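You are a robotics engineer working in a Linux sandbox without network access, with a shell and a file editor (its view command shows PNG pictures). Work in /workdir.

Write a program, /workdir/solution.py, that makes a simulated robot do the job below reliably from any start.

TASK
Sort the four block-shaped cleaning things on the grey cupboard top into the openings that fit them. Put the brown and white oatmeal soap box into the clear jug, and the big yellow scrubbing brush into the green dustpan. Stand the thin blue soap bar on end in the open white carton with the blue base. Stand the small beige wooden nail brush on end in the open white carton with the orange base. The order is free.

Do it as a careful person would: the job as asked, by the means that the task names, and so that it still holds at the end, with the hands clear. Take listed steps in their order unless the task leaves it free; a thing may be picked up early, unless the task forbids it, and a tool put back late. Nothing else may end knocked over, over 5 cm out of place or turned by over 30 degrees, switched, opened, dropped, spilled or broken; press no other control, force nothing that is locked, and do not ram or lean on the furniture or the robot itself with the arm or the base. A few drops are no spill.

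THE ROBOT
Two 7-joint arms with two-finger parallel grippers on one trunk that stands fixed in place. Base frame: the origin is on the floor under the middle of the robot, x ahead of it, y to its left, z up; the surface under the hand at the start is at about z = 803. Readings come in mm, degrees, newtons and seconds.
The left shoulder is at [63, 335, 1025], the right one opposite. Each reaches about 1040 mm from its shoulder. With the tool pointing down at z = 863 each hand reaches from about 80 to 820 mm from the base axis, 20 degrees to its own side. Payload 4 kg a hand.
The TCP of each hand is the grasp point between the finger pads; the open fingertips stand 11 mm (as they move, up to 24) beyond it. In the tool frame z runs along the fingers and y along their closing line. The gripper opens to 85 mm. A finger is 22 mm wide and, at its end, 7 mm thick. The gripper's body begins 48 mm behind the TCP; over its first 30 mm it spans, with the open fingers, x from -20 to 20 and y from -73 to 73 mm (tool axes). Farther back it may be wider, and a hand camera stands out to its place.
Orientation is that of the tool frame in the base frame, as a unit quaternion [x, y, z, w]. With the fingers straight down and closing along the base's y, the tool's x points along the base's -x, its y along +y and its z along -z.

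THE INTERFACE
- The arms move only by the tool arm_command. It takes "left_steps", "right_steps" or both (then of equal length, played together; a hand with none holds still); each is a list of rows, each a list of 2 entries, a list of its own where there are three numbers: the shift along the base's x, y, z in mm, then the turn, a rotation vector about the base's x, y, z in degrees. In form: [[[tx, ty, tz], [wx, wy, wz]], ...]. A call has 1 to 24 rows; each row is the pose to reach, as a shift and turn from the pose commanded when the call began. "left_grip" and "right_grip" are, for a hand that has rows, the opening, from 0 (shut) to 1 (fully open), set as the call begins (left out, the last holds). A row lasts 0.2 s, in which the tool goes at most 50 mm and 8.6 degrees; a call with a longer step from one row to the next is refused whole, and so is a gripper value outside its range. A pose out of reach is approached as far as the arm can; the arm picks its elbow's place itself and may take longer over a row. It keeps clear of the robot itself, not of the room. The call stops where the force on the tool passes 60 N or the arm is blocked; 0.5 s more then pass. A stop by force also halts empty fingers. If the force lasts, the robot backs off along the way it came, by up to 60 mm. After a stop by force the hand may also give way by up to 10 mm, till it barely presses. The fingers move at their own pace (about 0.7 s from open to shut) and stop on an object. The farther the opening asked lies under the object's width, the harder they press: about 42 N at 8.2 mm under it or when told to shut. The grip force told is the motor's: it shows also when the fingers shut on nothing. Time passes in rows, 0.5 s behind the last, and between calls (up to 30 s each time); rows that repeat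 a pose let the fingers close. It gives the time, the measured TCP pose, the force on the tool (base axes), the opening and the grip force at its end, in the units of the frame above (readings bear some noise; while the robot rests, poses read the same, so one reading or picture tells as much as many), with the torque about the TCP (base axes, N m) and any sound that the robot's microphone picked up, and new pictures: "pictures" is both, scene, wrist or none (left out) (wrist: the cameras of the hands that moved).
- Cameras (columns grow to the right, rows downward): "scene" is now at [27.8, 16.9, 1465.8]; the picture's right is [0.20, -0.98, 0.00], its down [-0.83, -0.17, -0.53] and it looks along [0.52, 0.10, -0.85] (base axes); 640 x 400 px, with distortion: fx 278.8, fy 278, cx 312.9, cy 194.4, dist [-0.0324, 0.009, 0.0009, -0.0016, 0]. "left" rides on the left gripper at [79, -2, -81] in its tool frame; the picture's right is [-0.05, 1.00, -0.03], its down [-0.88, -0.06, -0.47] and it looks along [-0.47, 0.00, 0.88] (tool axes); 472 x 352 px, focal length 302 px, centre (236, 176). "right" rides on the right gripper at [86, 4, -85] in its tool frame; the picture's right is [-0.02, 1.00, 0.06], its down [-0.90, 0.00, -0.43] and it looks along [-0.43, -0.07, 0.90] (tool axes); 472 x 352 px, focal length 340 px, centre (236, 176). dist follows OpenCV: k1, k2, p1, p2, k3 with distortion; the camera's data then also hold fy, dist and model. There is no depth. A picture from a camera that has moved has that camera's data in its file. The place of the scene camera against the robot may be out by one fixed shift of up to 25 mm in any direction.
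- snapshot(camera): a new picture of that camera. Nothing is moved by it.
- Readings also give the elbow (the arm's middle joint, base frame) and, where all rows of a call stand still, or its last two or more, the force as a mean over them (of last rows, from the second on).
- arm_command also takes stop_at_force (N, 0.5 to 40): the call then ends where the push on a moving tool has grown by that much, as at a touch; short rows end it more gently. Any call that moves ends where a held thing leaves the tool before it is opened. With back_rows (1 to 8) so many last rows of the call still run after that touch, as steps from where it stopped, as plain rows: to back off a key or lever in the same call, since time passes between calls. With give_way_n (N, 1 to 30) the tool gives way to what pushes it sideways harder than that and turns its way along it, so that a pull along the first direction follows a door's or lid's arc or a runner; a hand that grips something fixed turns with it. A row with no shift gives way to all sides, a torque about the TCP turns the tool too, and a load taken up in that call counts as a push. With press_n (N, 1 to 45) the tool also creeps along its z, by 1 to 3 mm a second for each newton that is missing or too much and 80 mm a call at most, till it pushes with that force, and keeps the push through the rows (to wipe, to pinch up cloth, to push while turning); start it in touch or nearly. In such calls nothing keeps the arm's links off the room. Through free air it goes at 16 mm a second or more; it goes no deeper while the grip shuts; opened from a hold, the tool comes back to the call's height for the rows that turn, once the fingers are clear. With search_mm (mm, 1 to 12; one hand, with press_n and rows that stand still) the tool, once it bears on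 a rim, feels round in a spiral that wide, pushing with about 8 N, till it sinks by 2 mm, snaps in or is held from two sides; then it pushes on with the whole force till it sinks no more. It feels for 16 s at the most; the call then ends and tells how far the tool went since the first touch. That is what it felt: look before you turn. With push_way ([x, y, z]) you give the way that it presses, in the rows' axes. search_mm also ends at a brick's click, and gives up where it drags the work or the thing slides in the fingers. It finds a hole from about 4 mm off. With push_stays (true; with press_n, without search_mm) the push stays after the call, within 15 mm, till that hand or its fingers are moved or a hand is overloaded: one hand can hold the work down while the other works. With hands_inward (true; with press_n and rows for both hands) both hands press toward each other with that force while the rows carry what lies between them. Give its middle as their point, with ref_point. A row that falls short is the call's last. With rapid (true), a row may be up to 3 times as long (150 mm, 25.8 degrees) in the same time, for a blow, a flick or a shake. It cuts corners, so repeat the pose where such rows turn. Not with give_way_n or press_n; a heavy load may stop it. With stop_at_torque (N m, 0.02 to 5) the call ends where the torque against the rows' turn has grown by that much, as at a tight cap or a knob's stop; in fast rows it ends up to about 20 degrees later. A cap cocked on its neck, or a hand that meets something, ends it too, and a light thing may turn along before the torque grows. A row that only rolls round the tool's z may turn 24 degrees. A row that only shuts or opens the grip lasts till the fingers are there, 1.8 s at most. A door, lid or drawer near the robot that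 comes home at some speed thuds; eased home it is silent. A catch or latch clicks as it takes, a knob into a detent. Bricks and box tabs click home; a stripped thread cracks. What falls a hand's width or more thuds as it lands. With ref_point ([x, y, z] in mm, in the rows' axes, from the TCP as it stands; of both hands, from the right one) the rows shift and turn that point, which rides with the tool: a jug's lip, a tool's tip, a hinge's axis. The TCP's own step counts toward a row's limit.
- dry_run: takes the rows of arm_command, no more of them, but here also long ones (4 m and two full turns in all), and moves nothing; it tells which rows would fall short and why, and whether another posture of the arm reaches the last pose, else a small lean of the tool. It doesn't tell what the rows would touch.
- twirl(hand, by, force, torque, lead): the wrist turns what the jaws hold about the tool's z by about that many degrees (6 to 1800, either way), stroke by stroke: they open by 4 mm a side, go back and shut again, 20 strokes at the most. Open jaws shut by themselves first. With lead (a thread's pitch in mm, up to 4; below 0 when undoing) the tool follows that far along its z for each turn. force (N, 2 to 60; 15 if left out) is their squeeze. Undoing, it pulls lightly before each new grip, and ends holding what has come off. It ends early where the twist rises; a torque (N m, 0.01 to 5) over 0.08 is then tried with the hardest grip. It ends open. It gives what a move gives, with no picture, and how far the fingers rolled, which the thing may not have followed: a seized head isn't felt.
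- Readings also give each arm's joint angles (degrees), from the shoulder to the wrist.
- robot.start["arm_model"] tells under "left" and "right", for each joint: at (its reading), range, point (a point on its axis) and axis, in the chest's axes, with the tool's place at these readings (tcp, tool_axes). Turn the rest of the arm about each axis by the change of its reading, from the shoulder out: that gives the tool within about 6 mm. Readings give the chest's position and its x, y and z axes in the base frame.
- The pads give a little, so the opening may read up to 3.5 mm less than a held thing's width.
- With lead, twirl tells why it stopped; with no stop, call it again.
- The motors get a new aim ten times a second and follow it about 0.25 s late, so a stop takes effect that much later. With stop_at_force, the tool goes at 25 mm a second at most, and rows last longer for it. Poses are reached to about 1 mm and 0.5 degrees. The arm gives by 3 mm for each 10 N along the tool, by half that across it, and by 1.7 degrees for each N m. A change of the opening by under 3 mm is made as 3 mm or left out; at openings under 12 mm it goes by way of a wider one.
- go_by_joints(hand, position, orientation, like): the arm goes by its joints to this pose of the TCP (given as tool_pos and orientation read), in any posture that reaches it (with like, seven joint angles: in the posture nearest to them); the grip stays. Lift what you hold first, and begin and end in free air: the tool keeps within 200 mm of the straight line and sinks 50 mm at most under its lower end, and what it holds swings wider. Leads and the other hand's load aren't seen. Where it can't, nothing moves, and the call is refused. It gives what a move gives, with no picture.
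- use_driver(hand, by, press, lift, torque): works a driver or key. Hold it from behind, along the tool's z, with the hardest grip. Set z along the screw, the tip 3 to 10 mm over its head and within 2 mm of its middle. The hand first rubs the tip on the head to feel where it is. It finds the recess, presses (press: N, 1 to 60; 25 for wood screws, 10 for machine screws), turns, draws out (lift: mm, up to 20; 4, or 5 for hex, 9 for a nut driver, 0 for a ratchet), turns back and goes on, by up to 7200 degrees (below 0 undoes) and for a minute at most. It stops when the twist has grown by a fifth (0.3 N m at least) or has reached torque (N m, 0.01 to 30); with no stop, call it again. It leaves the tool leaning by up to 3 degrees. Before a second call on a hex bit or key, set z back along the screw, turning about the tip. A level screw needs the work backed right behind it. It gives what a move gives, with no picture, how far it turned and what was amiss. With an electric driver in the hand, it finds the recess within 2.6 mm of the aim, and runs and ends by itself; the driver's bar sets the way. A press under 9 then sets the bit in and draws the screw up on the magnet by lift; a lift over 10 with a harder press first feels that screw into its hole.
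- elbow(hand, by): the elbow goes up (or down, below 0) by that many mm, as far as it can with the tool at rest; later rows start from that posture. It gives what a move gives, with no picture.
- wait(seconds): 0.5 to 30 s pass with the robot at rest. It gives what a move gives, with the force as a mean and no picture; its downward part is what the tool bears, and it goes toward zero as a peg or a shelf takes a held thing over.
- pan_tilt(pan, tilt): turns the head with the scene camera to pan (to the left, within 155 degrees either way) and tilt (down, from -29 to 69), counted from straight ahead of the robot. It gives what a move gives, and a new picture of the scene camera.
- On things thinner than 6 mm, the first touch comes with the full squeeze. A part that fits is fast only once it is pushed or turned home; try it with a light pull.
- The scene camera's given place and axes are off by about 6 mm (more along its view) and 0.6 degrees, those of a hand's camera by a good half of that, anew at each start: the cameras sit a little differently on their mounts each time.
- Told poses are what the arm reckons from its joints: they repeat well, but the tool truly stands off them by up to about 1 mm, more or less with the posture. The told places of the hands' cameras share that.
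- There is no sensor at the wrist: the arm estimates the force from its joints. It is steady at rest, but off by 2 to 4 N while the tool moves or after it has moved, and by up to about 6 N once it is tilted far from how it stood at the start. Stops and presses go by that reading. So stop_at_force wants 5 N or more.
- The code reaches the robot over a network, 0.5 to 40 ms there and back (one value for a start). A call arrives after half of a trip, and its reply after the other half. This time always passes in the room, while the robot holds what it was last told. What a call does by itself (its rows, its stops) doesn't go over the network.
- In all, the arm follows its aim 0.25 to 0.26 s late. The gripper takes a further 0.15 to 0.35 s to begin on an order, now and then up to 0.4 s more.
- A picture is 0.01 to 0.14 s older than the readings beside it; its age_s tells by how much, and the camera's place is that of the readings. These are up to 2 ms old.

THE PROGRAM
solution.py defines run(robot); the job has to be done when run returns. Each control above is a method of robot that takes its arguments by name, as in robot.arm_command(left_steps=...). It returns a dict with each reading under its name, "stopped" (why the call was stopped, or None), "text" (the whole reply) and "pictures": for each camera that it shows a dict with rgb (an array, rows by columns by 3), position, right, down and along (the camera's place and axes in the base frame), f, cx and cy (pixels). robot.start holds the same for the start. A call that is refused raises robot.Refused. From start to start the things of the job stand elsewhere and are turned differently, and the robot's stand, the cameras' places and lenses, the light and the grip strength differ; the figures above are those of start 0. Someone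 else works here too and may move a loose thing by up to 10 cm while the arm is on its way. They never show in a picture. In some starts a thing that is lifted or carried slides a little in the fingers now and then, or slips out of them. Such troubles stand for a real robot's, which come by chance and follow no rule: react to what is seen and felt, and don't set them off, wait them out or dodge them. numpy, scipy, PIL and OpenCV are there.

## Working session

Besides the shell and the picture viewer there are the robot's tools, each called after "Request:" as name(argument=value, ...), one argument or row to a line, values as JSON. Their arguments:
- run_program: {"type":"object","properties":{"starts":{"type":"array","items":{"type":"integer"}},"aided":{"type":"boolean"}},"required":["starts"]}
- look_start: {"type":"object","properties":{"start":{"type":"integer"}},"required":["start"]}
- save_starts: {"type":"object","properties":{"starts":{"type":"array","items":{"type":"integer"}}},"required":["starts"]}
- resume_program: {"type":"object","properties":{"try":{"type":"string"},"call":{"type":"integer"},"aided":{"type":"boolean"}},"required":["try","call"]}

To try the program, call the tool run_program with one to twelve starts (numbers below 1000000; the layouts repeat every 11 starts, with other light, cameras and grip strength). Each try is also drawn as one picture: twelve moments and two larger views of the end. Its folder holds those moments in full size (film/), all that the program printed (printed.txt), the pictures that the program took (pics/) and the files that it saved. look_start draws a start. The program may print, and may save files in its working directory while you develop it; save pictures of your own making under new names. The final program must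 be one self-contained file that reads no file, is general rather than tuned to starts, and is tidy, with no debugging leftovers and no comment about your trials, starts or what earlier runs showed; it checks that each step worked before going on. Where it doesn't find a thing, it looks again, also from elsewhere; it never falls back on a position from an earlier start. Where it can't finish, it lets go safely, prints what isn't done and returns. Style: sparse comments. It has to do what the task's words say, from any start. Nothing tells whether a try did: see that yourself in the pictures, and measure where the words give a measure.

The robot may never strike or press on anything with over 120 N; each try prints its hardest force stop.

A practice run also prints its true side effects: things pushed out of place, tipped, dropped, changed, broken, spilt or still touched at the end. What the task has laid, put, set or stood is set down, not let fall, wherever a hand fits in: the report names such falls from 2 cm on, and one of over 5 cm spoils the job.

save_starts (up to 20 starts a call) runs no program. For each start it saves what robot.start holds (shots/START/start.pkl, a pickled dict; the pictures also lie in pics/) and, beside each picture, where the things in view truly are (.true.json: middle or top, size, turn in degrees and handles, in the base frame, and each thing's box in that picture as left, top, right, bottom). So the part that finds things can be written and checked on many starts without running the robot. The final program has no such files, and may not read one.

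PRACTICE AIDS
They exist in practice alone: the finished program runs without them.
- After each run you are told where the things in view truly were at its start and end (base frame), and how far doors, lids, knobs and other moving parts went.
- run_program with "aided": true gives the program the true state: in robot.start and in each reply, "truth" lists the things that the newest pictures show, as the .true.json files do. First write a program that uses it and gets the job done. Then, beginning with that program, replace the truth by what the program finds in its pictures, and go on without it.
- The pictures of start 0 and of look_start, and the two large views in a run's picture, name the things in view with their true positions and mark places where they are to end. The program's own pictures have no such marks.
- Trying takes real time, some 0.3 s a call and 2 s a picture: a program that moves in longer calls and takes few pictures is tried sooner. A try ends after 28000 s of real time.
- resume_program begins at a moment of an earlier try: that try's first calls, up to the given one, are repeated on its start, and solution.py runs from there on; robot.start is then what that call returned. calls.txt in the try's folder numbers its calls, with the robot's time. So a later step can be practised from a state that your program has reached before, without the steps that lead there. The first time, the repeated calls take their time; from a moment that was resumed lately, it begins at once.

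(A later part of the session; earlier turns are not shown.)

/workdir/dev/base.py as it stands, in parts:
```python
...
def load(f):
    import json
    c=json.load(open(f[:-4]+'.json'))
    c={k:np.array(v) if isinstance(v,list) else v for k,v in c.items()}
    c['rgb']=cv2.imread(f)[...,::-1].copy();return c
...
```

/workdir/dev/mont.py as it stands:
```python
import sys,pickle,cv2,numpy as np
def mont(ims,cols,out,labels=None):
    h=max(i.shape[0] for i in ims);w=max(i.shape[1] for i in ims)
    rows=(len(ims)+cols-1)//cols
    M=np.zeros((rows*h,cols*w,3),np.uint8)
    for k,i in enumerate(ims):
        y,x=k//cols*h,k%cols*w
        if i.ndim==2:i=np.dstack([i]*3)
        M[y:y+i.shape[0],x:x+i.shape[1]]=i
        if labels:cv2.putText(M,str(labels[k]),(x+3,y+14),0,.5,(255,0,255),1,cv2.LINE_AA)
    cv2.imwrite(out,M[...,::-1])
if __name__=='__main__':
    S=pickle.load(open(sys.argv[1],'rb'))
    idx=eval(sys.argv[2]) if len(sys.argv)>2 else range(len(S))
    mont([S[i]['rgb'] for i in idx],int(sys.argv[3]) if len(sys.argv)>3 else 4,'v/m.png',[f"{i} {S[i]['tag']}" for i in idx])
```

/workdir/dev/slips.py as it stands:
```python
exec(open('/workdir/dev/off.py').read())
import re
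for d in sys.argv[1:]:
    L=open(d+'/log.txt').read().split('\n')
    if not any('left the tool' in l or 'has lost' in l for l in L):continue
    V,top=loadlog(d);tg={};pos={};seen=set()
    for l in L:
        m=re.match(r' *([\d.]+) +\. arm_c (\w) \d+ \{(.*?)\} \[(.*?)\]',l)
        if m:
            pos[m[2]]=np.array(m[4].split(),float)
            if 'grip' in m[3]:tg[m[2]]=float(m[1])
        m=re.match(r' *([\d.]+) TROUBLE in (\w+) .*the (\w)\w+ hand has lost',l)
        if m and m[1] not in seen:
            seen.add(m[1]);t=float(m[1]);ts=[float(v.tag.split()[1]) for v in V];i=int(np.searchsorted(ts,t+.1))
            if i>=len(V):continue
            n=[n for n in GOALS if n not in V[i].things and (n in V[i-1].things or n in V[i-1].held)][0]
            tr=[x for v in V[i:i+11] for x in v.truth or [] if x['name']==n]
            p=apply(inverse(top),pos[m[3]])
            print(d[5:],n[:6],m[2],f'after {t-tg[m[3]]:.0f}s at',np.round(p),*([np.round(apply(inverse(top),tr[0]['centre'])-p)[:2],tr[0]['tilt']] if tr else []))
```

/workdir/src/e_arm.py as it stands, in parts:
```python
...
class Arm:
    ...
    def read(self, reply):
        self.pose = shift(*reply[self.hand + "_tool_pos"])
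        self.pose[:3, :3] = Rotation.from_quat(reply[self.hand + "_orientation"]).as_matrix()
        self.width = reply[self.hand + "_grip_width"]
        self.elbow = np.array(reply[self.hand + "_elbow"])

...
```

Request:
run_program(
  starts=[34,35,36,37,38,39,40,41,42,43,44],
  aided=true,
)

```text
start 34: the program ran to its end; ended at 547 s after 318 calls; force stops 0; side effects: none; picture: runs/018_start34/film.png
truly, at the start (base frame, mm): blue soap bar middle [334.0, -57.0, 796.0], turned 30.0 degrees; light bulb box middle [339.0, -191.0, 850.0], turned -89.0 degrees; nail brush middle [528.0, -186.0, 808.0], turned 123.0 degrees; light bulb box middle [642.0, -205.0, 850.0], turned 13.0 degrees; soap box middle [506.0, -72.0, 808.0], turned 94.0 degrees; measuring jug middle [510.0, 51.0, 864.0], turned -171.0 degrees; scrubbing brush middle [358.0, 62.0, 833.0], turned 116.0 degrees; dustpan middle [505.0, 312.0, 823.0], turned 176.0 degrees
truly, at the end (base frame, mm): light bulb box middle [339.0, -191.0, 850.0], turned -90.0 degrees; light bulb box middle [642.0, -205.0, 850.0], turned 13.0 degrees; soap box middle [525.0, 58.0, 841.0], turned 161.0 degrees; measuring jug middle [510.0, 51.0, 864.0], turned -171.0 degrees; scrubbing brush middle [463.0, 315.0, 837.0], turned -94.0 degrees; dustpan middle [505.0, 312.0, 823.0], turned 176.0 degrees
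truly, parts that move: right cupboard door turns from 0 (shut) to 108 (open) degrees: 0 at the start, 0 to 0 on the way, 0 at the end
scrubbing brush: the scrubbing brush does not show where it was
The scrubbing brush is in the dustpan.
The soap box is in the jug.
The nail brush is in the orange carton.
The blue soap bar is in the blue carton.

start 35: the program ran to its end; ended at 548 s after 318 calls; force stops 0; side effects: none; picture: runs/018_start35/film.png
truly, at the start (base frame, mm): blue soap bar middle [613.0, -241.0, 808.0], turned -19.0 degrees; light bulb box middle [379.0, -30.0, 863.0], turned 97.0 degrees; nail brush middle [427.0, -271.0, 821.0], turned -50.0 degrees; light bulb box middle [337.0, -268.0, 863.0], turned 2.0 degrees; soap box middle [399.0, -150.0, 821.0], turned -77.0 degrees; measuring jug middle [570.0, -11.0, 876.0], turned 154.0 degrees; scrubbing brush middle [366.0, 141.0, 846.0], turned 175.0 degrees; dustpan middle [520.0, 278.0, 835.0], turned 168.0 degrees
truly, at the end (base frame, mm): light bulb box middle [379.0, -30.0, 863.0], turned 97.0 degrees; nail brush middle [328.0, -269.0, 854.0], turned 2.0 degrees; light bulb box middle [337.0, -268.0, 863.0], turned 2.0 degrees; soap box middle [592.0, -22.0, 854.0], turned -125.0 degrees; measuring jug middle [570.0, -11.0, 876.0], turned 154.0 degrees; scrubbing brush middle [480.0, 287.0, 849.0], turned -102.0 degrees; dustpan middle [520.0, 278.0, 835.0], turned 168.0 degrees
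truly, parts that move: right cupboard door turns from 0 (shut) to 108 (open) degrees: 0 at the start, 0 to 0 on the way, 0 at the end
scrubbing brush: the fingers closed to 16 mm, which is not its width
The scrubbing brush is in the dustpan.
The soap box is in the jug.
The nail brush is in the orange carton.
The blue soap bar is in the blue carton.

start 36: the program ran to its end; ended at 994 s after 559 calls; force stops 0; side effects: none; picture: runs/018_start36/film.png
truly, at the start (base frame, mm): blue soap bar middle [530.0, -299.0, 810.0], turned -111.0 degrees; light bulb box middle [576.0, -148.0, 865.0], turned 63.0 degrees; nail brush middle [439.0, -214.0, 823.0], turned -87.0 degrees; light bulb box middle [615.0, -64.0, 865.0], turned -37.0 degrees; soap box middle [356.0, 18.0, 823.0], turned 162.0 degrees; measuring jug middle [582.0, 93.0, 878.0], turned 109.0 degrees; scrubbing brush middle [381.0, 174.0, 848.0], turned -172.0 degrees; dustpan middle [516.0, 344.0, 838.0], turned -176.0 degrees
truly, at the end (base frame, mm): light bulb box middle [576.0, -148.0, 865.0], turned 63.0 degrees; nail brush middle [611.0, -68.0, 856.0], turned 52.0 degrees; light bulb box middle [615.0, -64.0, 865.0], turned -37.0 degrees; soap box middle [582.0, 75.0, 856.0], turned 142.0 degrees; measuring jug middle [582.0, 93.0, 878.0], turned 109.0 degrees; scrubbing brush middle [476.0, 342.0, 852.0], turned -87.0 degrees; dustpan middle [516.0, 344.0, 838.0], turned -176.0 degrees
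truly, parts that move: right cupboard door turns from 0 (shut) to 108 (open) degrees: 0 at the start, 0 to 0 on the way, 0 at the end; left cupboard door turns from 0 (shut) to 108 (open) degrees: 0 at the start, 0 to 0 on the way, 0 at the end
soap box: the right hand has lost what it held
nail brush: the left hand has lost what it held
blue soap bar: the right hand has lost what it held
The scrubbing brush is in the dustpan.
The soap box is in the jug.
The nail brush is in the orange carton.
The blue soap bar is in the blue carton.

start 37: the program ran to its end; ended at 501 s after 308 calls; force stops 0; side effects: none; picture: runs/018_start37/film.png
truly, at the start (base frame, mm): blue soap bar middle [630.0, -335.0, 810.0], turned 34.0 degrees; light bulb box middle [497.0, -122.0, 864.0], turned -33.0 degrees; nail brush middle [353.0, -30.0, 822.0], turned -90.0 degrees; light bulb box middle [366.0, -267.0, 864.0], turned -89.0 degrees; soap box middle [458.0, -8.0, 822.0], turned 93.0 degrees; measuring jug middle [580.0, 50.0, 878.0], turned 82.0 degrees; scrubbing brush middle [394.0, 127.0, 847.0], turned -169.0 degrees; dustpan middle [536.0, 288.0, 837.0], turned -180.0 degrees
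truly, at the end (base frame, mm): light bulb box middle [498.0, -123.0, 864.0], turned -33.0 degrees; nail brush middle [366.0, -274.0, 855.0], turned 90.0 degrees; light bulb box middle [366.0, -267.0, 864.0], turned -89.0 degrees; soap box middle [579.0, 32.0, 855.0], turned -97.0 degrees; measuring jug middle [581.0, 50.0, 878.0], turned 82.0 degrees; scrubbing brush middle [496.0, 289.0, 851.0], turned -90.0 degrees; dustpan middle [536.0, 288.0, 837.0], turned -180.0 degrees
truly, parts that move: left cupboard door turns from 0 (shut) to 108 (open) degrees: 0 at the start, 0 to 0 on the way, 0 at the end; right cupboard door turns from 0 (shut) to 108 (open) degrees: 0 at the start, 0 to 0 on the way, 0 at the end
soap box: the soap box does not show where it was
The scrubbing brush is in the dustpan.
The soap box is in the jug.
The nail brush is in the orange carton.
The blue soap bar is in the blue carton.

start 38: the program ran to its end; ended at 600 s after 364 calls; force stops 0; side effects: none; picture: runs/018_start38/film.png
truly, at the start (base frame, mm): blue soap bar middle [413.0, -257.0, 805.0], turned -128.0 degrees; light bulb box middle [486.0, -173.0, 860.0], turned -158.0 degrees; nail brush middle [350.0, 14.0, 818.0], turned 70.0 degrees; light bulb box middle [621.0, -214.0, 860.0], turned 6.0 degrees; soap box middle [451.0, -9.0, 818.0], turned 37.0 degrees; measuring jug middle [577.0, 65.0, 873.0], turned 90.0 degrees; scrubbing brush middle [354.0, 108.0, 843.0], turned -169.0 degrees; dustpan middle [476.0, 289.0, 832.0], turned -176.0 degrees
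truly, at the end (base frame, mm): light bulb box middle [485.0, -174.0, 860.0], turned -160.0 degrees; nail brush middle [618.0, -215.0, 851.0], turned 84.0 degrees; light bulb box middle [621.0, -214.0, 860.0], turned 6.0 degrees; soap box middle [581.0, 53.0, 851.0], turned -109.0 degrees; measuring jug middle [576.0, 65.0, 873.0], turned 89.0 degrees; scrubbing brush middle [435.0, 287.0, 846.0], turned -85.0 degrees; dustpan middle [476.0, 289.0, 832.0], turned -176.0 degrees
truly, parts that move: right cupboard door turns from 0 (shut) to 108 (open) degrees: 0 at the start, 0 to 0 on the way, 0 at the end
soap box: the soap box does not show where it was
nail brush: the left hand has lost what it held
The scrubbing brush is in the dustpan.
The soap box is in the jug.
The nail brush is in the orange carton.
The blue soap bar is in the blue carton.

start 39: the program ran to its end; ended at 512 s after 314 calls; force stops 0; side effects: none; picture: runs/018_start39/film.png
truly, at the start (base frame, mm): blue soap bar middle [541.0, -139.0, 803.0], turned -61.0 degrees; light bulb box middle [660.0, -155.0, 857.0], turned 57.0 degrees; nail brush middle [399.0, -242.0, 815.0], turned -112.0 degrees; light bulb box middle [398.0, -68.0, 857.0], turned -5.0 degrees; soap box middle [450.0, 60.0, 815.0], turned 66.0 degrees; measuring jug middle [607.0, -3.0, 871.0], turned 7.0 degrees; scrubbing brush middle [402.0, 155.0, 840.0], turned -170.0 degrees; dustpan middle [518.0, 311.0, 830.0], turned 176.0 degrees
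truly, at the end (base frame, mm): light bulb box middle [660.0, -155.0, 857.0], turned 58.0 degrees; nail brush middle [404.0, -68.0, 848.0], turned -3.0 degrees; light bulb box middle [398.0, -68.0, 857.0], turned -4.0 degrees; soap box middle [596.0, -9.0, 848.0], turned -14.0 degrees; measuring jug middle [607.0, -3.0, 871.0], turned 7.0 degrees; scrubbing brush middle [476.0, 314.0, 844.0], turned -94.0 degrees; dustpan middle [518.0, 311.0, 830.0], turned 176.0 degrees
truly, parts that move: right cupboard door turns from 0 (shut) to 108 (open) degrees: 0 at the start, 0 to 0 on the way, 0 at the end
soap box: the soap box does not show where it was
The scrubbing brush is in the dustpan.
The soap box is in the jug.
The nail brush is in the orange carton.
The blue soap bar is in the blue carton.

start 40: the program ran to its end; ended at 502 s after 278 calls; force stops 0; side effects: none; picture: runs/018_start40/film.png
truly, at the start (base frame, mm): blue soap bar middle [350.0, -143.0, 808.0], turned 166.0 degrees; light bulb box middle [427.0, -321.0, 863.0], turned -77.0 degrees; nail brush middle [282.0, -238.0, 821.0], turned -84.0 degrees; light bulb box middle [564.0, -197.0, 863.0], turned 177.0 degrees; soap box middle [425.0, -48.0, 821.0], turned 59.0 degrees; measuring jug middle [554.0, 27.0, 876.0], turned 72.0 degrees; scrubbing brush middle [311.0, 4.0, 846.0], turned 89.0 degrees; dustpan middle [450.0, 246.0, 836.0], turned 172.0 degrees
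truly, at the end (base frame, mm): light bulb box middle [427.0, -321.0, 863.0], turned -76.0 degrees; nail brush middle [562.0, -206.0, 854.0], turned -94.0 degrees; light bulb box middle [564.0, -197.0, 863.0], turned 177.0 degrees; soap box middle [555.0, 9.0, 854.0], turned 29.0 degrees; measuring jug middle [554.0, 27.0, 876.0], turned 72.0 degrees; scrubbing brush middle [410.0, 251.0, 850.0], turned -98.0 degrees; dustpan middle [450.0, 246.0, 836.0], turned 172.0 degrees
truly, parts that move: right cupboard door turns from 0 (shut) to 108 (open) degrees: 0 at the start, 0 to 0 on the way, 0 at the end
The scrubbing brush is in the dustpan.
The soap box is in the jug.
The nail brush is in the orange carton.
The blue soap bar is in the blue carton.

start 41: the program ran to its end; ended at 2627 s after 1446 calls; force stops 0; side effects: nail brush on the floor; scrub brush was dropped, not set down; scrubbing brush was let fall 6 cm into its place; picture: runs/018_start41/film.png
truly, at the start (base frame, mm): blue soap bar middle [408.0, -201.0, 801.0], turned -151.0 degrees; light bulb box middle [638.0, -149.0, 855.0], turned 55.0 degrees; nail brush middle [673.0, -56.0, 813.0], turned 123.0 degrees; light bulb box middle [509.0, -21.0, 855.0], turned -66.0 degrees; soap box middle [381.0, -28.0, 813.0], turned -31.0 degrees; measuring jug middle [573.0, 137.0, 869.0], turned 26.0 degrees; scrubbing brush middle [383.0, 236.0, 838.0], turned 179.0 degrees; dustpan middle [492.0, 417.0, 828.0], turned -168.0 degrees
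truly, at the end (base frame, mm): light bulb box middle [640.0, -149.0, 855.0], turned 56.0 degrees; light bulb box middle [509.0, -21.0, 855.0], turned -66.0 degrees; soap box middle [561.0, 130.0, 846.0], turned 28.0 degrees; measuring jug middle [574.0, 137.0, 869.0], turned 26.0 degrees; scrubbing brush middle [384.0, 171.0, 822.0], turned 167.0 degrees; dustpan middle [492.0, 418.0, 828.0], turned -169.0 degrees
truly, parts that move: right cupboard door turns from 0 (shut) to 108 (open) degrees: 0 at the start, 0 to 0 on the way, -0 at the end
scrubbing brush: the left hand has lost what it held
scrubbing brush: the way to it is no longer clear
scrubbing brush: the way to it is no longer clear
scrubbing brush: the way to it is no longer clear
nail brush: the left hand has lost what it held
blue soap bar: the blue soap bar does not show where it was
scrubbing brush: the way to it is no longer clear
scrubbing brush: the way to it is no longer clear
scrubbing brush: the way to it is no longer clear
scrubbing brush: the way to it is no longer clear
scrubbing brush: the way to it is no longer clear
scrubbing brush: the way to it is no longer clear
scrubbing brush: the way to it is no longer clear
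scrubbing brush: the way to it is no longer clear
scrubbing brush: the way to it is no longer clear
scrubbing brush: the way to it is no longer clear
scrubbing brush: the way to it is no longer clear
scrubbing brush: the way to it is no longer clear
NOT DONE: the scrubbing brush is not in the dustpan.
The soap box is in the jug.
NOT DONE: the nail brush is not in the orange carton.
The blue soap bar is in the blue carton.

start 42: the program ran to its end; ended at 534 s after 317 calls; force stops 0; side effects: none; picture: runs/018_start42/film.png
truly, at the start (base frame, mm): blue soap bar middle [374.0, -271.0, 809.0], turned 58.0 degrees; light bulb box middle [637.0, -326.0, 864.0], turned 121.0 degrees; nail brush middle [512.0, -229.0, 822.0], turned 121.0 degrees; light bulb box middle [631.0, -229.0, 864.0], turned 103.0 degrees; soap box middle [428.0, -91.0, 822.0], turned -138.0 degrees; measuring jug middle [626.0, -51.0, 877.0], turned 108.0 degrees; scrubbing brush middle [413.0, 51.0, 847.0], turned 178.0 degrees; dustpan middle [468.0, 284.0, 836.0], turned 17.0 degrees
truly, at the end (base frame, mm): light bulb box middle [637.0, -326.0, 864.0], turned 122.0 degrees; nail brush middle [629.0, -229.0, 855.0], turned 123.0 degrees; light bulb box middle [631.0, -230.0, 864.0], turned 103.0 degrees; soap box middle [641.0, -65.0, 855.0], turned 53.0 degrees; measuring jug middle [626.0, -51.0, 877.0], turned 108.0 degrees; scrubbing brush middle [508.0, 296.0, 850.0], turned 107.0 degrees; dustpan middle [468.0, 284.0, 836.0], turned 17.0 degrees
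truly, parts that move: right cupboard door turns from 0 (shut) to 108 (open) degrees: 0 at the start, 0 to 0 on the way, 0 at the end
scrubbing brush: the scrubbing brush does not show where it was
The scrubbing brush is in the dustpan.
The soap box is in the jug.
The nail brush is in the orange carton.
The blue soap bar is in the blue carton.

start 43: the program ran to its end; ended at 801 s after 469 calls; force stops 0; side effects: scrub brush was dropped, not set down; scrubbing brush was let fall 9 cm into its place; picture: runs/018_start43/film.png
truly, at the start (base frame, mm): blue soap bar middle [498.0, -265.0, 798.0], turned 4.0 degrees; light bulb box middle [506.0, -174.0, 852.0], turned 80.0 degrees; nail brush middle [500.0, -80.0, 810.0], turned 152.0 degrees; light bulb box middle [378.0, -169.0, 852.0], turned -88.0 degrees; soap box middle [456.0, 52.0, 810.0], turned 11.0 degrees; measuring jug middle [650.0, 59.0, 866.0], turned 74.0 degrees; scrubbing brush middle [423.0, 132.0, 835.0], turned -172.0 degrees; dustpan middle [562.0, 279.0, 825.0], turned 166.0 degrees
truly, at the end (base frame, mm): light bulb box middle [506.0, -174.0, 852.0], turned 79.0 degrees; nail brush middle [380.0, -163.0, 843.0], turned -88.0 degrees; light bulb box middle [378.0, -170.0, 852.0], turned -88.0 degrees; soap box middle [654.0, 49.0, 843.0], turned 45.0 degrees; measuring jug middle [649.0, 61.0, 866.0], turned 73.0 degrees; scrubbing brush middle [507.0, 263.0, 839.0], turned -112.0 degrees; dustpan middle [562.0, 279.0, 825.0], turned 166.0 degrees
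truly, parts that move: right cupboard door turns from 0 (shut) to 108 (open) degrees: 0 at the start, 0 to 0 on the way, 0 at the end; left cupboard door turns from 0 (shut) to 108 (open) degrees: 0 at the start, 0 to 0 on the way, 0 at the end
scrubbing brush: the left hand has lost what it held
soap box: the left hand has lost what it held
soap box: the left hand has lost what it held
nail brush: the left hand has lost what it held
The scrubbing brush is in the dustpan.
The soap box is in the jug.
The nail brush is in the orange carton.
The blue soap bar is in the blue carton.

start 44: the program ran to its end; ended at 541 s after 314 calls; force stops 0; side effects: none; picture: runs/018_start44/film.png
truly, at the start (base frame, mm): blue soap bar middle [548.0, -45.0, 808.0], turned -111.0 degrees; light bulb box middle [437.0, -209.0, 862.0], turned -10.0 degrees; nail brush middle [339.0, -255.0, 820.0], turned 125.0 degrees; light bulb box middle [319.0, 70.0, 862.0], turned 16.0 degrees; soap box middle [440.0, 108.0, 820.0], turned 172.0 degrees; measuring jug middle [569.0, 118.0, 876.0], turned 69.0 degrees; scrubbing brush middle [361.0, 220.0, 845.0], turned 175.0 degrees; dustpan middle [509.0, 374.0, 835.0], turned 173.0 degrees
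truly, at the end (base frame, mm): light bulb box middle [438.0, -210.0, 862.0], turned -11.0 degrees; nail brush middle [313.0, 70.0, 853.0], turned 15.0 degrees; light bulb box middle [319.0, 70.0, 862.0], turned 16.0 degrees; soap box middle [562.0, 104.0, 853.0], turned 80.0 degrees; measuring jug middle [569.0, 118.0, 876.0], turned 69.0 degrees; scrubbing brush middle [469.0, 380.0, 849.0], turned -97.0 degrees; dustpan middle [509.0, 374.0, 835.0], turned 173.0 degrees
truly, parts that move: left cupboard door turns from 0 (shut) to 108 (open) degrees: 0 at the start, 0 to 0 on the way, 0 at the end; right cupboard door turns from 0 (shut) to 108 (open) degrees: 0 at the start, 0 to 0 on the way, 0 at the end
soap box: the soap box does not show where it was
The scrubbing brush is in the dustpan.
The soap box is in the jug.
The nail brush is in the orange carton.
The blue soap bar is in the blue carton.
```

```bash
cd /workdir && ./sm 018 | cut -c1-150; ./lg 018_start41 75 260 | cut -c1-230
```

```text
== 018_start34 scru [41.1 0.7 45.3] 0;soap [-1.1 -4.3 49.3] 90;nail [ 0.1 2.1 50.3] 90;blue [ 0.4 1.9 31.3] 90;
 96.2 TROUBLE in pick scrubbing brush the scrubbing brush does not show where it was
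== 018_start35 scru [42.2 -0.2 44.8] 0;soap [-9.6 0.9 50.4] 90;nail [-0.6 8.1 49.8] 86;blue [-1.6 -1.4 31.8] 90;
 99.6 TROUBLE in pick scrubbing brush the fingers closed to 16 mm, which is not its width
== 018_start36 scru [40.4 0.6 45.6] 0;soap [-2.5 5.7 49.6] 90;nail [-6. -1.1 49.6] 83;blue [-5.2 -6.4 31.6] 90;
 140.7 TROUBLE in pick soap box the right hand has lost what it held
 259.5 measure left v42-44 moved 6.2 score 0.52 at [13. -0.5 54.4] err[-0.9 0.2 -0.1] tilt 135/134
 287.3 measure left v47-49 moved 19.8 score 0.57 at [ 9.6 -0.2 65.2] err[0.4 0.5 0.4] tilt 135/135
 440.8 measure right v71-73 moved 12.3 score 0.79 at [12.7 -0.4 55. ] err[ 0.6 -0. -0.1] tilt 45/45
 468.9 measure right v76-78 moved 18.9 score 0.82 at [ 4.8 -0.6 60.4] err[-0.1 -0.2 -0.3] tilt 45/44
 550.9 measure left v87-89 moved 17.0 score 0.73 at [12. 0.6 56.2] err[-1. -0.1 -0.2] tilt 44/44
 561.3 TROUBLE in hand_over left the left hand has lost what it held
 738.5 TROUBLE in hand_over right the right hand has lost what it held
 845.3 measure left v136-138 moved 11.0 score 0.68 at [-0.1 -0.1 26. ] err[0.3 0.7 0.5] tilt 137/41
 885.3 measure right v144-146 moved 10.4 score 0.62 at [-2.7 -0.2 44.9] err[ 0.9 -0. 0.4] tilt 134/45
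== 018_start37 scru [41.2 0.5 45.4] 0;soap [-3.8 -0.7 49.4] 90;nail [-1.5 -6.6 49.4] 84;blue [ 4.7 -12.8 31.4] 90;
 136.0 TROUBLE in pick soap box the soap box does not show where it was
 230.1 measure right v39-41 moved 9.4 score 0.41 at [-2.6 2. 7.3] err[-0.8 1.7 3.1] tilt 45/49
== 018_start38 scru [40.8 -0.8 44.6] 0;soap [ 3.5 -5. 49.6] 90;nail [-1.1 1.4 49.6] 90;blue [ 2.8 -0.5 31.6] 90;
 138.6 TROUBLE in pick soap box the soap box does not show where it was
 312.6 TROUBLE in pick nail brush the left hand has lost what it held
== 018_start39 scru [42.7 -0.3 45.1] 0;soap [ 3.3 -4.9 49.1] 90;nail [ 0. -7. 49.1] 83;blue [-5.9 -9.8 31.1] 90;
 132.9 TROUBLE in pick soap box the soap box does not show where it was
 321.6 measure right v55-57 moved 6.2 score 0.74 at [-1.1 -0.9 13.9] err[-0.6 -1.4 0.9] tilt 47/47
== 018_start40 scru [39.9 0.2 45.2] 0;soap [-3. -6.1 49.2] 90;nail [ 8.8 -1.3 49.2] 90;blue [ 5.6 -5.5 31.2] 90;
 292.2 measure left v39-41 moved 6.2 score 0.52 at [-1.3 -0.8 11.3] err[-1. -1.8 1. ] tilt 47/51
 315.8 measure right v42-44 moved 7.2 score 0.68 at [13.8 1.5 51.9] err[-1.9 -0.4 2. ] tilt 132/132
== 018_start41 soap [-1.5 -0.4 49.8] 90;blue [ 2.1 -4.9 31.8] 90;
 93.8 TROUBLE in pick scrubbing brush the left hand has lost what it held
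 172.3 TROUBLE in pick scrubbing brush the way to it is no longer clear
 235.4 TROUBLE in pick scrubbing brush the way to it is no longer clear
 299.5 TROUBLE in pick scrubbing brush the way to it is no longer clear
 391.6 measure right v70-72 moved 21.9 score 0.47 at [ 1.7 -0.3 23.1] err[-1.2 -1.1 1.3] tilt 47/48
 543.2 TROUBLE in inspect left the left hand has lost what it held
 760.0 TROUBLE in pick blue soap bar the blue soap bar does not show where it was
1133.0 TROUBLE in pick scrubbing brush the way to it is no longer clear
1206.4 TROUBLE in pick scrubbing brush the way to it is no longer clear
1282.3 TROUBLE in pick scrubbing brush the way to it is no longer clear
1357.3 TROUBLE in pick scrubbing brush the way to it is no longer clear
1637.4 TROUBLE in pick scrubbing brush the way to it is no longer clear
== 018_start42 scru [42.7 -0.3 44.2] 0;soap [-2.8 -9.4 49.2] 90;nail [ 1.2 -2. 49.2] 90;blue [ 1.8 -0.1 31.2] 90;
 94.2 TROUBLE in pick scrubbing brush the scrubbing brush does not show where it was
== 018_start43 soap [ 7.4 -7.4 50.5] 90;nail [ 1.1 7.6 50.5] 84;blue [ 0.8 1.5 32.5] 90;
 97.1 TROUBLE in stow left scrubbing brush the left hand has lost what it held
 172.3 TROUBLE in pick soap box the left hand has lost what it held
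 255.1 TROUBLE in pick soap box the left hand has lost what it held
 454.4 measure right v77-79 moved 10.0 score 0.63 at [-10.4 1.3 16.2] err[ 0.5 1.8 -0. ] tilt 23/24
 476.4 measure left v80-82 moved 10.6 score 0.65 at [ 4.2 0.9 54.6] err[-0.2 0.2 2. ] tilt 135/135
 500.5 TROUBLE in inspect left the left hand has lost what it held
 607.3 measure left v100-102 moved 7.7 score 0.70 at [-1. 0.6 15.7] err[-1.6 0.3 2.2] tilt 136/136
== 018_start44 scru [42.4 0.4 44.3] 0;soap [-2.1 1.6 48.3] 90;nail [-0.1 5.2 48.3] 83;blue [-4.8 -4.5 31.3] 79;
 139.6 TROUBLE in pick soap box the soap box does not show where it was
 81.3 recheck scrubbing brush v12 err[0.6 1. 1.6] tilt 0/3 scrubb 0.74 n184 d1.2 | dustpa 0.69 n300 d0.9 | jug 0.64 n136 d1.3
 87.3 recheck scrubbing brush v14 err[0.3 1.1 1.6] tilt 0/3 scrubb 0.71 n195 d0.5 | dustpa 0.62 n235 d0.6 | jug 0.64 n136 d1.3
 93.8 TROUBLE in pick scrubbing brush the left hand has lost what it held
 93.8 survey scrubbing brush dustpan
 149.5 take_stock v16-26 dustpa 0.64 [492. 419. 796.] | blue c 0.65 [ 639. -149. 796.] | orange 0.64 [510. -20. 796.] | blue s 0.75 [ 409. -200. 801.] | nail b 0.70 [674. -56. 813.] | soap b
 149.5 pick scrubbing brush
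 149.5 plan_pick scrubbing brush left lean/roll [ 3.5 14.8] at [-15. -12.5 31.5] w 31 cost 0.0
 171.3 recheck scrubbing brush v27 err[-2.1 -0.6 1.7] tilt 106/105 scrubb 0.54 n302 d2.2 | orange 0.55 n87 d0.7 | soap b 0.64 n151 d1.6 | jug 0.59 n105 d1.3
 172.3 TROUBLE in pick scrubbing brush the way to it is no longer clear
 172.3 survey scrubbing brush dustpan
 226.5 take_stock v29-39 dustpa 0.65 [492. 419. 796.] | blue c 0.64 [ 639. -149. 796.] | orange 0.64 [510. -20. 796.] | blue s 0.75 [ 409. -200. 801.] | nail b 0.70 [674. -56. 813.] | soap b
 226.5 pick scrubbing brush
 226.5 plan_pick scrubbing brush left lean/roll [ 3.5 14.8] at [-15. -12.5 31.5] w 31 cost 0.0
 234.4 recheck scrubbing brush v40 err[-1.9 -0.8 1.7] tilt 106/105 scrubb 0.54 n299 d1.9 | orange 0.54 n85 d0.5 | soap b 0.63 n150 d1.6 | jug 0.58 n104 d1.6
 235.4 TROUBLE in pick scrubbing brush the way to it is no longer clear
 235.4 survey scrubbing brush dustpan
```

```bash
cd /workdir; ./lg 018_start41 88 95 a | sed -E 's/ q \[[^]]*\]//' | cut -c1-170; echo; ./lg 018_start41 490 545 a | sed -E 's/ q \[[^]]*\]//' | cut -c1-170; echo; ./lg 018_start43 84 99 a | sed -E 's/ q \[[^]]*\]//' | cut -c1-170
```

```text
 90.7 . arm_c l 14 {'saf': 8} [388. 239. 876.] w 43.6 F [2. 2. 1.] 
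 92.0 . arm_c l 1 {'left_grip': 0.18} [388. 239. 876.] w 26.0 F [2. 1. 1.] 
 93.8 . arm_c l 7 {} [387. 244. 946.] w 15.6 F [-0. 2. -1.] STOP stopped in row 7 (left hand): the held thing left the tool; the commanded pose is now the measure
 93.8 TROUBLE in pick scrubbing brush the left hand has lost what it held
 93.8 survey scrubbing brush dustpan

 494.5 . arm_c r 24 {} [ 481. 17. 1025.] w 37.2 F [-1. 0. -0.] 
 498.4 . arm_c r 17 {} [414. 49. 908.] w 37.2 F [-0. 0. 0.] 
 499.5 . arm_c l 1 {'left_grip': 0.64} [ 300. 560. 1180.] w 54.4 F [-0. 2. 0.] 
 503.0 . arm_c l 15 {} [ 397. 195. 1005.] w 54.4 F [-1. 5. -4.] 
 504.0 measure right v89-91 moved 2.6 score 0.49 at [-21.7 -0. 20.5] err[-1.7 0.3 -0.8] tilt 43/39
 505.6 . arm_c l 3 {} [404. 159. 975.] w 54.4 F [ 2. 5. -4.] 
 508.5 . arm_c l 12 {'saf': 8} [408. 119. 944.] w 54.4 F [ 2. 4. -4.] 
 509.8 . arm_c l 1 {'left_grip': 0.28} [407. 119. 945.] w 34.4 F [-0. 5. -4.] 
 510.9 . arm_c r 1 {'right_grip': 0.64} [414. 49. 909.] w 54.8 F [0. 0. 1.] 
 513.6 . arm_c r 11 {} [403. -37. 977.] w 54.8 F [-0. 0. -0.] 
 513.6 inspect left
 514.9 . arm_c l 3 {} [414. 114. 948.] w 34.0 F [ 1. 4. -6.] 
 516.3 . arm_c r 3 {} [ 410. -15. 1032.] w 54.4 F [-0. 1. 1.] 
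 517.6 . arm_c r 1 {'right_grip': 1.0} [ 410. -16. 1032.] w 85.2 F [-0. 0. 1.] 
 519.6 measure left v92-94 moved 3.2 score 0.69 at [ 1.9 0. 53.8] err[ 1.3 -0.8 -0.9] tilt 44/44
 519.6 stow left nail brush 
 526.8 . arm_c r 21 {} [ 300. -560. 1180.] w 85.2 F [1. 2. 0.] 
 532.3 . arm_c l 24 {} [ 459. -19. 1057.] w 34.0 F [ 1. 2. -1.] 
 533.4 . arm_c l 3 {} [ 512. -18. 1044.] w 34.0 F [ 1. 1. -1.] 
 534.4 inspect left
 540.1 . arm_c l 24 {} [413. 104. 960.] w 34.0 F [ 1. 2. -2.] 
 541.2 . arm_c l 3 {} [411. 116. 950.] w 34.0 F [ 2. 4. -4.] 
 543.2 . arm_c r 20 {} [ 338. -344. 1113.] w 85.2 F [-0. 0. 2.] STOP stopped in row 8 (left hand): the held thing left the tool; the commanded pose is now the mea
 543.2 TROUBLE in inspect left the left hand has lost what it held
 543.2 TROUBLE in stow left nail brush the left hand has lost what it held
 543.2 survey nail brush orange carton

 87.3 . arm_c l 22 {'saf': 8} [429. 132. 930.] w 43.7 F [ 1. -1. -0.] 
 88.3 recheck scrubbing brush v14 err[ 1.2 -1.1 -0.5] tilt 0/0 scrubb 0.69 n188 d0.4 | dustpa 0.61 n210 d1.7 | nail b 0.69 n26 d0.3 | soap b 0.54 n341 d1.0 | jug 0.48 n10
 91.8 . arm_c l 14 {'saf': 8} [429. 132. 870.] w 43.7 F [ 0. -1. -1.] 
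 92.8 . arm_c l 1 {'left_grip': 0.18} [429. 132. 870.] w 25.7 F [ 1. -1. -1.] 
 94.8 . arm_c l 7 {} [429. 132. 941.] w 25.7 F [ 1. -0. -2.] 
 94.8 stow left scrubbing brush 
 97.1 . arm_c l 10 {} [524. 294. 983.] w 15.6 F [-0. -1. -2.] STOP stopped in row 10 (left hand): the held thing left the tool; the commanded pose is now the measu
 97.1 TROUBLE in stow left scrubbing brush the left hand has lost what it held
 97.1 survey soap box jug
```

View /workdir/runs/018_start41/film.png

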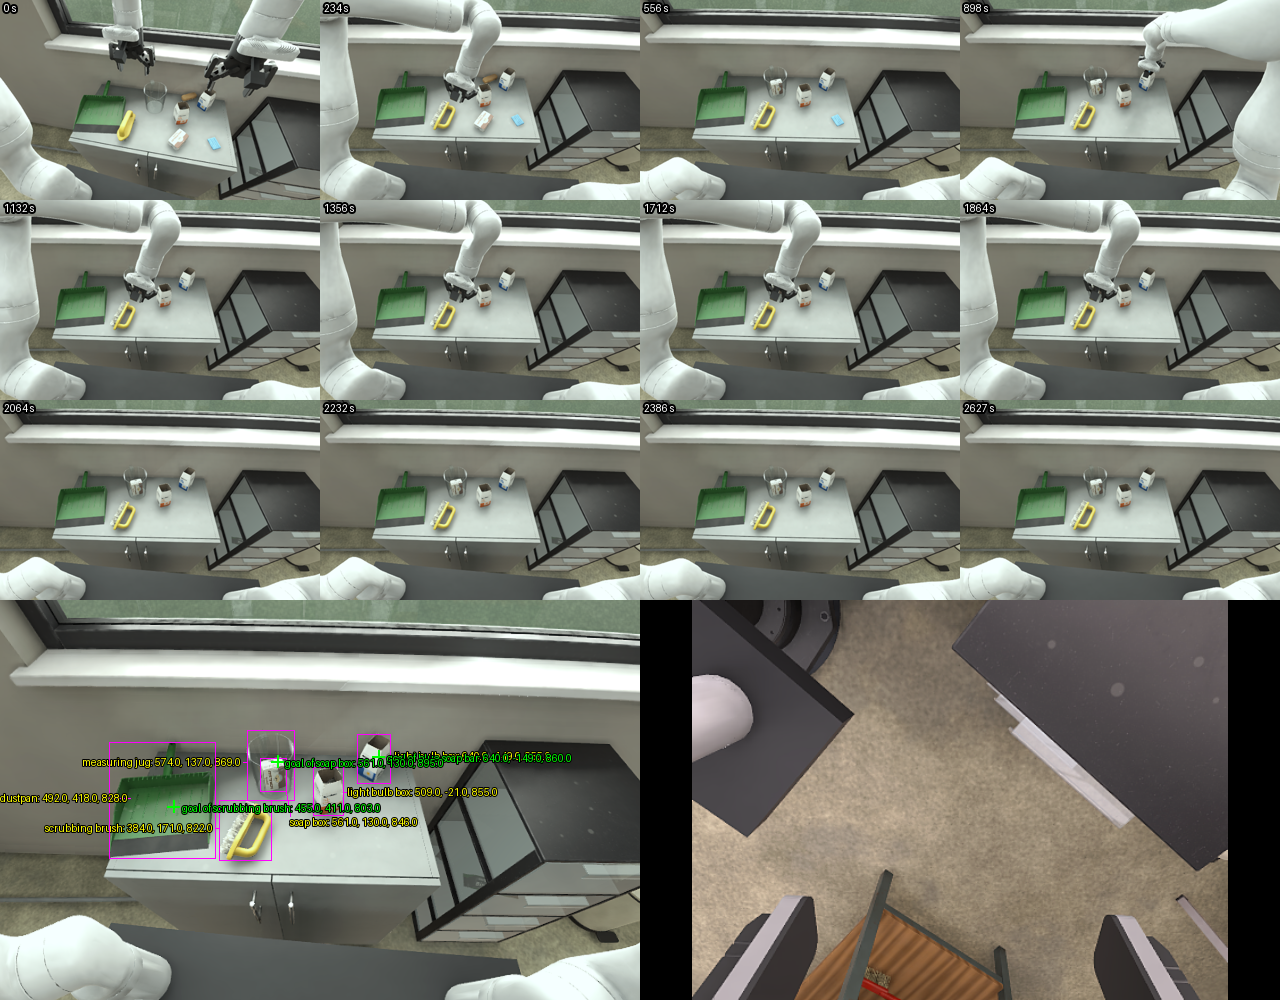

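```bash
cd /workdir && export OMP_NUM_THREADS=1 OPENBLAS_NUM_THREADS=1; python dev/slips.py runs/018_* 2>&1 | cut -c1-120; cat /tmp/f1 /tmp/f2 | grep -o -E "^[0-9]+ |M\[[^]]*\]" | tr '\n' ' ' | sed -E 's/ ([0-9]+)  M/\n\1 M/g'; echo; cat dev/off.py | head -40; cat dev/fuzz.py
```

```text
018_start36 soap b pick after 2s at [-138.  -12.   90.] [-1.  0.] 0
018_start36 nail b hand_over after 61s at [-100.  -15.  154.] [64. 12.] 90
018_start36 blue s hand_over after 6s at [-50. -72. 131.]
018_start38 nail b pick after 2s at [-136.  -40.   96.] [ 68. -33.] 180
018_start41 scrubb pick after 2s at [-101.  138.  150.] [ -8. -73.] 106
018_start41 nail b inspect after 33s at [-85.   9. 154.] [-204. -266.] 0
018_start43 scrubb stow after 4s at [-27. 213. 191.] [-16. -31.] 0
018_start43 soap b pick after 2s at [-88. -31.  92.] [-2.  1.] 0
018_start43 soap b pick after 2s at [-89. -30.  92.] [-1. -0.] 0
018_start43 nail b inspect after 40s at [-90.   9. 124.] [ 1. 18.] 180
0  M[-35 -90 115] M[-35 -90 115] M[-35 -90 115]
1 M[ -60 -240 115] M[ -60 -240 115] M[ -60 -240 115]
2 M[ -10 -180 115] M[ 15 -240  85] M[ 15 -240 120]
3 M[-35 -60 115] M[-35 -60 115] M[-35 -60 115]
4 M[-85  0 115] M[-85  0 115] M[-85  0 115]
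5 M[-60 -60 115] M[-60 -60 115] M[-60 -60 115]
6 M[-35 30 115] M[-35 30 115] M[-35 30 115]
7 M[-35 -90 115] M[-35 -90 115] M[-35 -90 115]
8 M[-85  0 115] M[-85  0 115] M[-85  0 115]
9 M[-85  0 85] M[-85  0 85] M[-85  0 85]
10 M[-85 -60 85] M[-85 -60 120] M[-85 -60 120] 
import sys,glob,pickle,time,os
sys.path.insert(0,'/workdir/dev')
from mont import mont
for _f in sorted(glob.glob('/workdir/src/*.py')): exec(compile(open(_f).read(),_f,'exec'))
np.set_printoptions(precision=1,suppress=True,linewidth=200)
def toolpose(st,h):
    T=shift(*st[h+'_tool_pos']);T[:3,:3]=Rotation.from_quat(st[h+'_orientation']).as_matrix();return T
def loadrun(d):
    S=pickle.load(open(d+'/shots.pkl','rb'))
    M={c:Mount() for c in ('left','right','scene')}
    V=[]
    for p in S:
        c=p['cam']
        parts=[] if c=='scene' else [apply(toolpose(p['state'],c),b) for b in finger_blocks(p['state'][c+'_grip_width'])]
        v=View(c,p,M[c],parts)
        v.tag=p['tag'];v.truth=p['truth'];v.state=p['state'];V.append(v)
    return V,M
def loadcal(d,cal=None):
    V,M=loadrun(d);f=(cal or d)+'/cal.pkl'
    if not os.path.exists(f):
        calibrate([v for v in V if v.tag!='sill'],shift(480,50,800),M);pickle.dump({c:m.__dict__ for c,m in M.items()},open(f,'wb'))
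    for c,x in pickle.load(open(f,'rb')).items():M[c].__dict__.update(x)
    return V
def rect(v,T,a,b,res,gridstep=0):
    xs=np.arange(a,-a,-res);ys=np.arange(b,-b,-res)
    im=sample(v.rgb,v.project(apply(T,grid(xs,ys,[0]))).reshape(len(xs),len(ys),2)).copy()
    if gridstep:
        g=gridstep
        for x in np.arange(-(a//g)*g,a,g):
            for y in np.arange(-(b//g)*g,b,g):
                cv2.circle(im,(int(round((b-y)/res)),int(round((a-x)/res))),2 if x==0 and y==0 else 1,(255,0,0) if x%(5*g) or y%(5*g) else (0,255,255),-1)
    return im
def tpose(t):
    T=shift(*t['centre'])@turn(z=t['yaw'])
    if t['name'] in('dustpan','measuring jug','light bulb box'):T[2,3]=t['foot_top_z'][0]
    if t['name']=='measuring jug':T=T@shift(-14)
    return T
TN={PAN:'dustpan',JUG:'measuring jug',BLUE:'light bulb box',ORANGE:'light bulb box',BAR:BAR,NAIL:NAIL,SOAP:SOAP,SCRUBBER:SCRUBBER}
def terr(name,th,truth):
    c=[tpose(t) for t in truth if t['name']==TN[name]]
exec(open('/workdir/dev/fake.py').read())
class Fake(Fake):
    def measure(s,arm,views):
        if s.rng.random()>.3:return 0
        b=arm.load;r=s.rng;p=shift(z=12)
        n=b.moved(p@shift(r.uniform(-10,10),0,r.uniform(0,10))@turn(y=r.uniform(-20,20))@turn(x=r.uniform(-2,2))@inverse(p)@squared(b).pose)
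        if n.clearance([(0,0,18)])<1:arm.load=n
        return arm.load.strays(b)
def scene(seed):
    rng=np.random.default_rng(seed);top,P=pickle.load(open(f'/workdir/dev/layout{seed%11}.pkl','rb'))
    n=list(GOALS)[rng.integers(4)];sh=SHAPES[n];T={k:Thing(SHAPES[k],p) for k,p in P.items()}
    done=list(GOALS)[:list(GOALS).index(n)]
    while 1:
        c=P[n][:3,3] if rng.random()<.5 or n==SCRUBBER else apply(top,(-50,-50,0))
        a=rng.uniform(0,6.3);c=c+rng.uniform(20,110)*np.array([np.cos(a),np.sin(a),0]);c[2]=top[2,3]
        k=0 if rng.random()<.5 else rng.integers(len(sh.rests))
        if n==BAR:k=0
        th=Thing(sh,shift(*c)@turn(z=rng.uniform(0,360))@resting(sh,sh.rests[k]));l=apply(inverse(top),c)
        if -200<l[0]<170 and abs(l[1])<380 and all(o.clearance(th.skin)>1 and not(o.shape.hollow and o.contains(th)) for kk,o in T.items() if kk!=n and kk not in done):break
    P[n]=th.pose
    for d in done:del P[d]
    f=Fake(top,P);f.rng=rng;f.done=set(done);return f,n,k,l
if sys.argv[0].endswith('fuzz.py'):
  ok=0
  for seed in eval(sys.argv[1]):
    f,n,k,l=scene(seed);t=time.time();near=min((round(o.clearance(f.things[n].skin)),kk[:6]) for kk,o in f.things.items() if kk!=n)
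    try:
        f.sort(n);ok+=1
        if len(f.log)>7 or time.time()-t>40:print(seed,'long',f'{time.time()-t:.0f}s rest{k}',' '.join(x[:4] for x in f.log),flush=True)
    except Trouble as e:print(seed,n,f'rest{k}',np.round(l[:2]),near,e,f'{time.time()-t:.0f}s',' '.join(x[:14] for x in f.log)[:150],flush=True)
  print('ok',ok)
```

```bash
cd /workdir && export OMP_NUM_THREADS=1 OPENBLAS_NUM_THREADS=1; cat > dev/slides.py <<'E'
import sys,pickle,numpy as np,re
for d in sys.argv[1:]:
    S=pickle.load(open(d+'/shots.pkl','rb'));L=open(d+'/log.txt').read()
    grips=[(float(m[1]),m[2]) for m in re.finditer(r' *([\d.]+) +\. arm_c (\w) 1 \{.\w+_grip',L)]
    lost=sorted({float(m[1]) for m in re.finditer(r' *([\d.]+) TROUBLE .*has lost',L)})
    H={}
    for p in S:
        for n,(pose,_) in p.get('held',{}).items():
            t=[x for x in p['truth'] or [] if x['name']==n]
            if not t:continue
            h=min(p['arms'],key=lambda h:np.linalg.norm(p['arms'][h][0][:3,3]-pose[:3,3]));T=p['arms'][h][0]
            g=max(a for a,b in grips if b==h[0] and a<p['t'])
            H.setdefault((g,n[:4],h[0]),{})[p['t']]=(np.array(t[0]['centre'])-T[:3,3])@T[:3,:3]
    out=[]
    for (g,n,h),v in H.items():
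        ts=sorted(v);P=np.array([v[t] for t in ts]);e=min([a for a,b in grips if b==h and a>g]+[9e9]);l=[x for x in lost if g<x<e]
        if P[0,2]>28 and n!='scru' and (l or np.ptp(P[:,[0,2]],axis=0).max()>3):
            out.append(n+' '+' '.join(f'{t-g:.0f}s({p[0]:.0f},{p[2]:.0f})' for t,p in zip(ts,P))+(f' LOST {l[0]-g:.0f}s' if l else ''))
    if out:print(d[5:],*out,sep='\n   ')
E
python dev/slides.py runs/01[5678]_*
```

```text
015_start4
   soap 11s(0,55) 12s(0,55) 23s(-1,58) 27s(-1,58)
016_start13
   soap 8s(21,47) 9s(21,47) 24s(17,55) 35s(12,59) 36s(12,59) 53s(9,59)
   soap 13s(23,47) 14s(23,47) 27s(18,51) 39s(20,51) 40s(20,51) 53s(18,51) 65s(20,51) 66s(20,51) 79s(17,51) 84s(19,56)
   nail 8s(-7,55) 9s(-7,55) 23s(-8,58) 32s(-12,62) 33s(-12,62) 44s(-12,63) 49s(-11,62)
016_start15
   soap 10s(0,54) 11s(0,54) 22s(1,57) 31s(-0,57) 32s(0,57) 43s(1,57) 47s(1,57)
   nail 8s(-0,55) 9s(-0,55) 19s(-0,54) 31s(-1,53) 32s(-1,53) 40s(-0,53) 45s(-0,53) 49s(-0,53) 52s(-0,53) 55s(-0,53) 59s(-0,53) 68s(-1,53) 72s(3,58) 75s(2,59) 78s(-0,61) LOST 80s
016_start16
   soap 9s(10,55) 10s(10,55) 24s(8,61) 37s(10,60) 38s(10,60) 52s(9,60) 57s(8,60)
   nail 8s(16,54) 9s(16,54) 22s(15,54) 34s(9,59) 34s(9,59) 49s(8,59)
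016_start18
   soap 8s(11,52) 9s(11,52) 23s(9,58) 34s(10,59) 36s(10,59) 49s(9,58) 53s(9,58)
   nail 13s(26,47) 14s(26,47) 28s(27,49) 40s(24,51) 41s(24,51) 55s(24,53) 67s(23,54) 68s(23,54) 84s(23,55)
   nail 13s(16,49) 14s(16,49) 27s(14,52) 39s(11,58) 40s(11,58) 54s(11,59)
016_start21
   soap 7s(20,47) 8s(20,47) 23s(20,50) 27s(20,50)
   nail 10s(-1,51) 11s(-1,51) 22s(0,57) 30s(0,57) 31s(0,57) 41s(-0,56) 45s(-0,56)
016_start22
   soap 8s(10,52) 9s(10,52) 23s(7,55) 27s(7,55)
017_start13
   soap 10s(22,49) 12s(22,49) 28s(19,55) 43s(19,57) 44s(19,57) 61s(15,60) 66s(15,60)
   nail 17s(-8,57) 18s(-8,57) LOST 27s
   nail 10s(2,51) 12s(2,51) 26s(0,52) 30s(1,56)
   blue 9s(1,40) 10s(1,40) LOST 23s
017_start15
   nail 10s(-0,52) 12s(-0,52) 22s(-0,51) 26s(0,55)
017_start16
   soap 14s(15,56) 15s(15,56) 31s(12,62) 44s(14,62) 45s(14,62) LOST 54s
   soap 9s(10,56) 10s(10,56) 26s(8,56) 40s(10,56) 41s(10,56) LOST 50s
   blue 10s(-3,35) 11s(-3,35) 22s(-3,36) 27s(-4,39)
017_start18
   soap 13s(14,53) 14s(14,53) 30s(11,55) 35s(10,54)
017_start23
   nail 12s(23,45) 13s(23,45) 30s(22,47) 44s(21,49) 45s(21,49) 62s(20,49)
   nail 13s(28,45) 14s(28,45) 30s(27,47) 43s(26,48) 44s(26,48) 61s(26,53) 73s(23,55) 74s(23,55) 91s(23,54)
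   nail 13s(29,46) 14s(29,46) 31s(29,50) 43s(29,51) 44s(29,51) 61s(30,50) 66s(30,51)
017_start25
   blue 15s(-4,37) 16s(-4,37) 28s(-5,42) 36s(-5,41) 37s(-5,41) 48s(-6,47) 57s(-6,46) 58s(-6,46) 69s(-7,52) 77s(-7,52) 78s(-7,52) 89s(-7,52) 93s(-7,52)
017_start28
   soap 10s(10,51) 12s(10,51) 22s(11,51) 27s(11,57)
   blue 9s(3,37) 10s(3,37) 25s(3,36) 38s(4,36) 40s(4,36) 54s(4,37) 71s(4,37) 72s(4,37) 86s(4,41) 99s(4,41) 100s(4,41) 114s(4,47) 128s(3,48) 129s(3,48) 142s(4,48) 147s(3,48)
018_start36
   soap 14s(14,55) 15s(14,55) 29s(12,62) 42s(9,65) 43s(9,65) 56s(10,65) 60s(11,65)
   nail 12s(14,49) 13s(14,49) 27s(12,55) 39s(12,55) 40s(12,55) 55s(9,57) 68s(5,61) 68s(5,61) 94s(4,61)
   nail 23s(18,50) 24s(18,50) 38s(15,55) 50s(13,56) 51s(13,56) LOST 61s
   blue 9s(-1,36) 10s(-1,36) 22s(-1,39) 33s(-4,44) 34s(-4,44) 46s(-4,49) 56s(-3,49) 58s(-3,49) 70s(-4,49) 74s(-4,49)
018_start41
   nail 9s(1,55) 10s(1,55) 25s(-1,61) LOST 33s
018_start43
   nail 15s(4,53) 16s(4,53) 33s(6,58) LOST 40s
```

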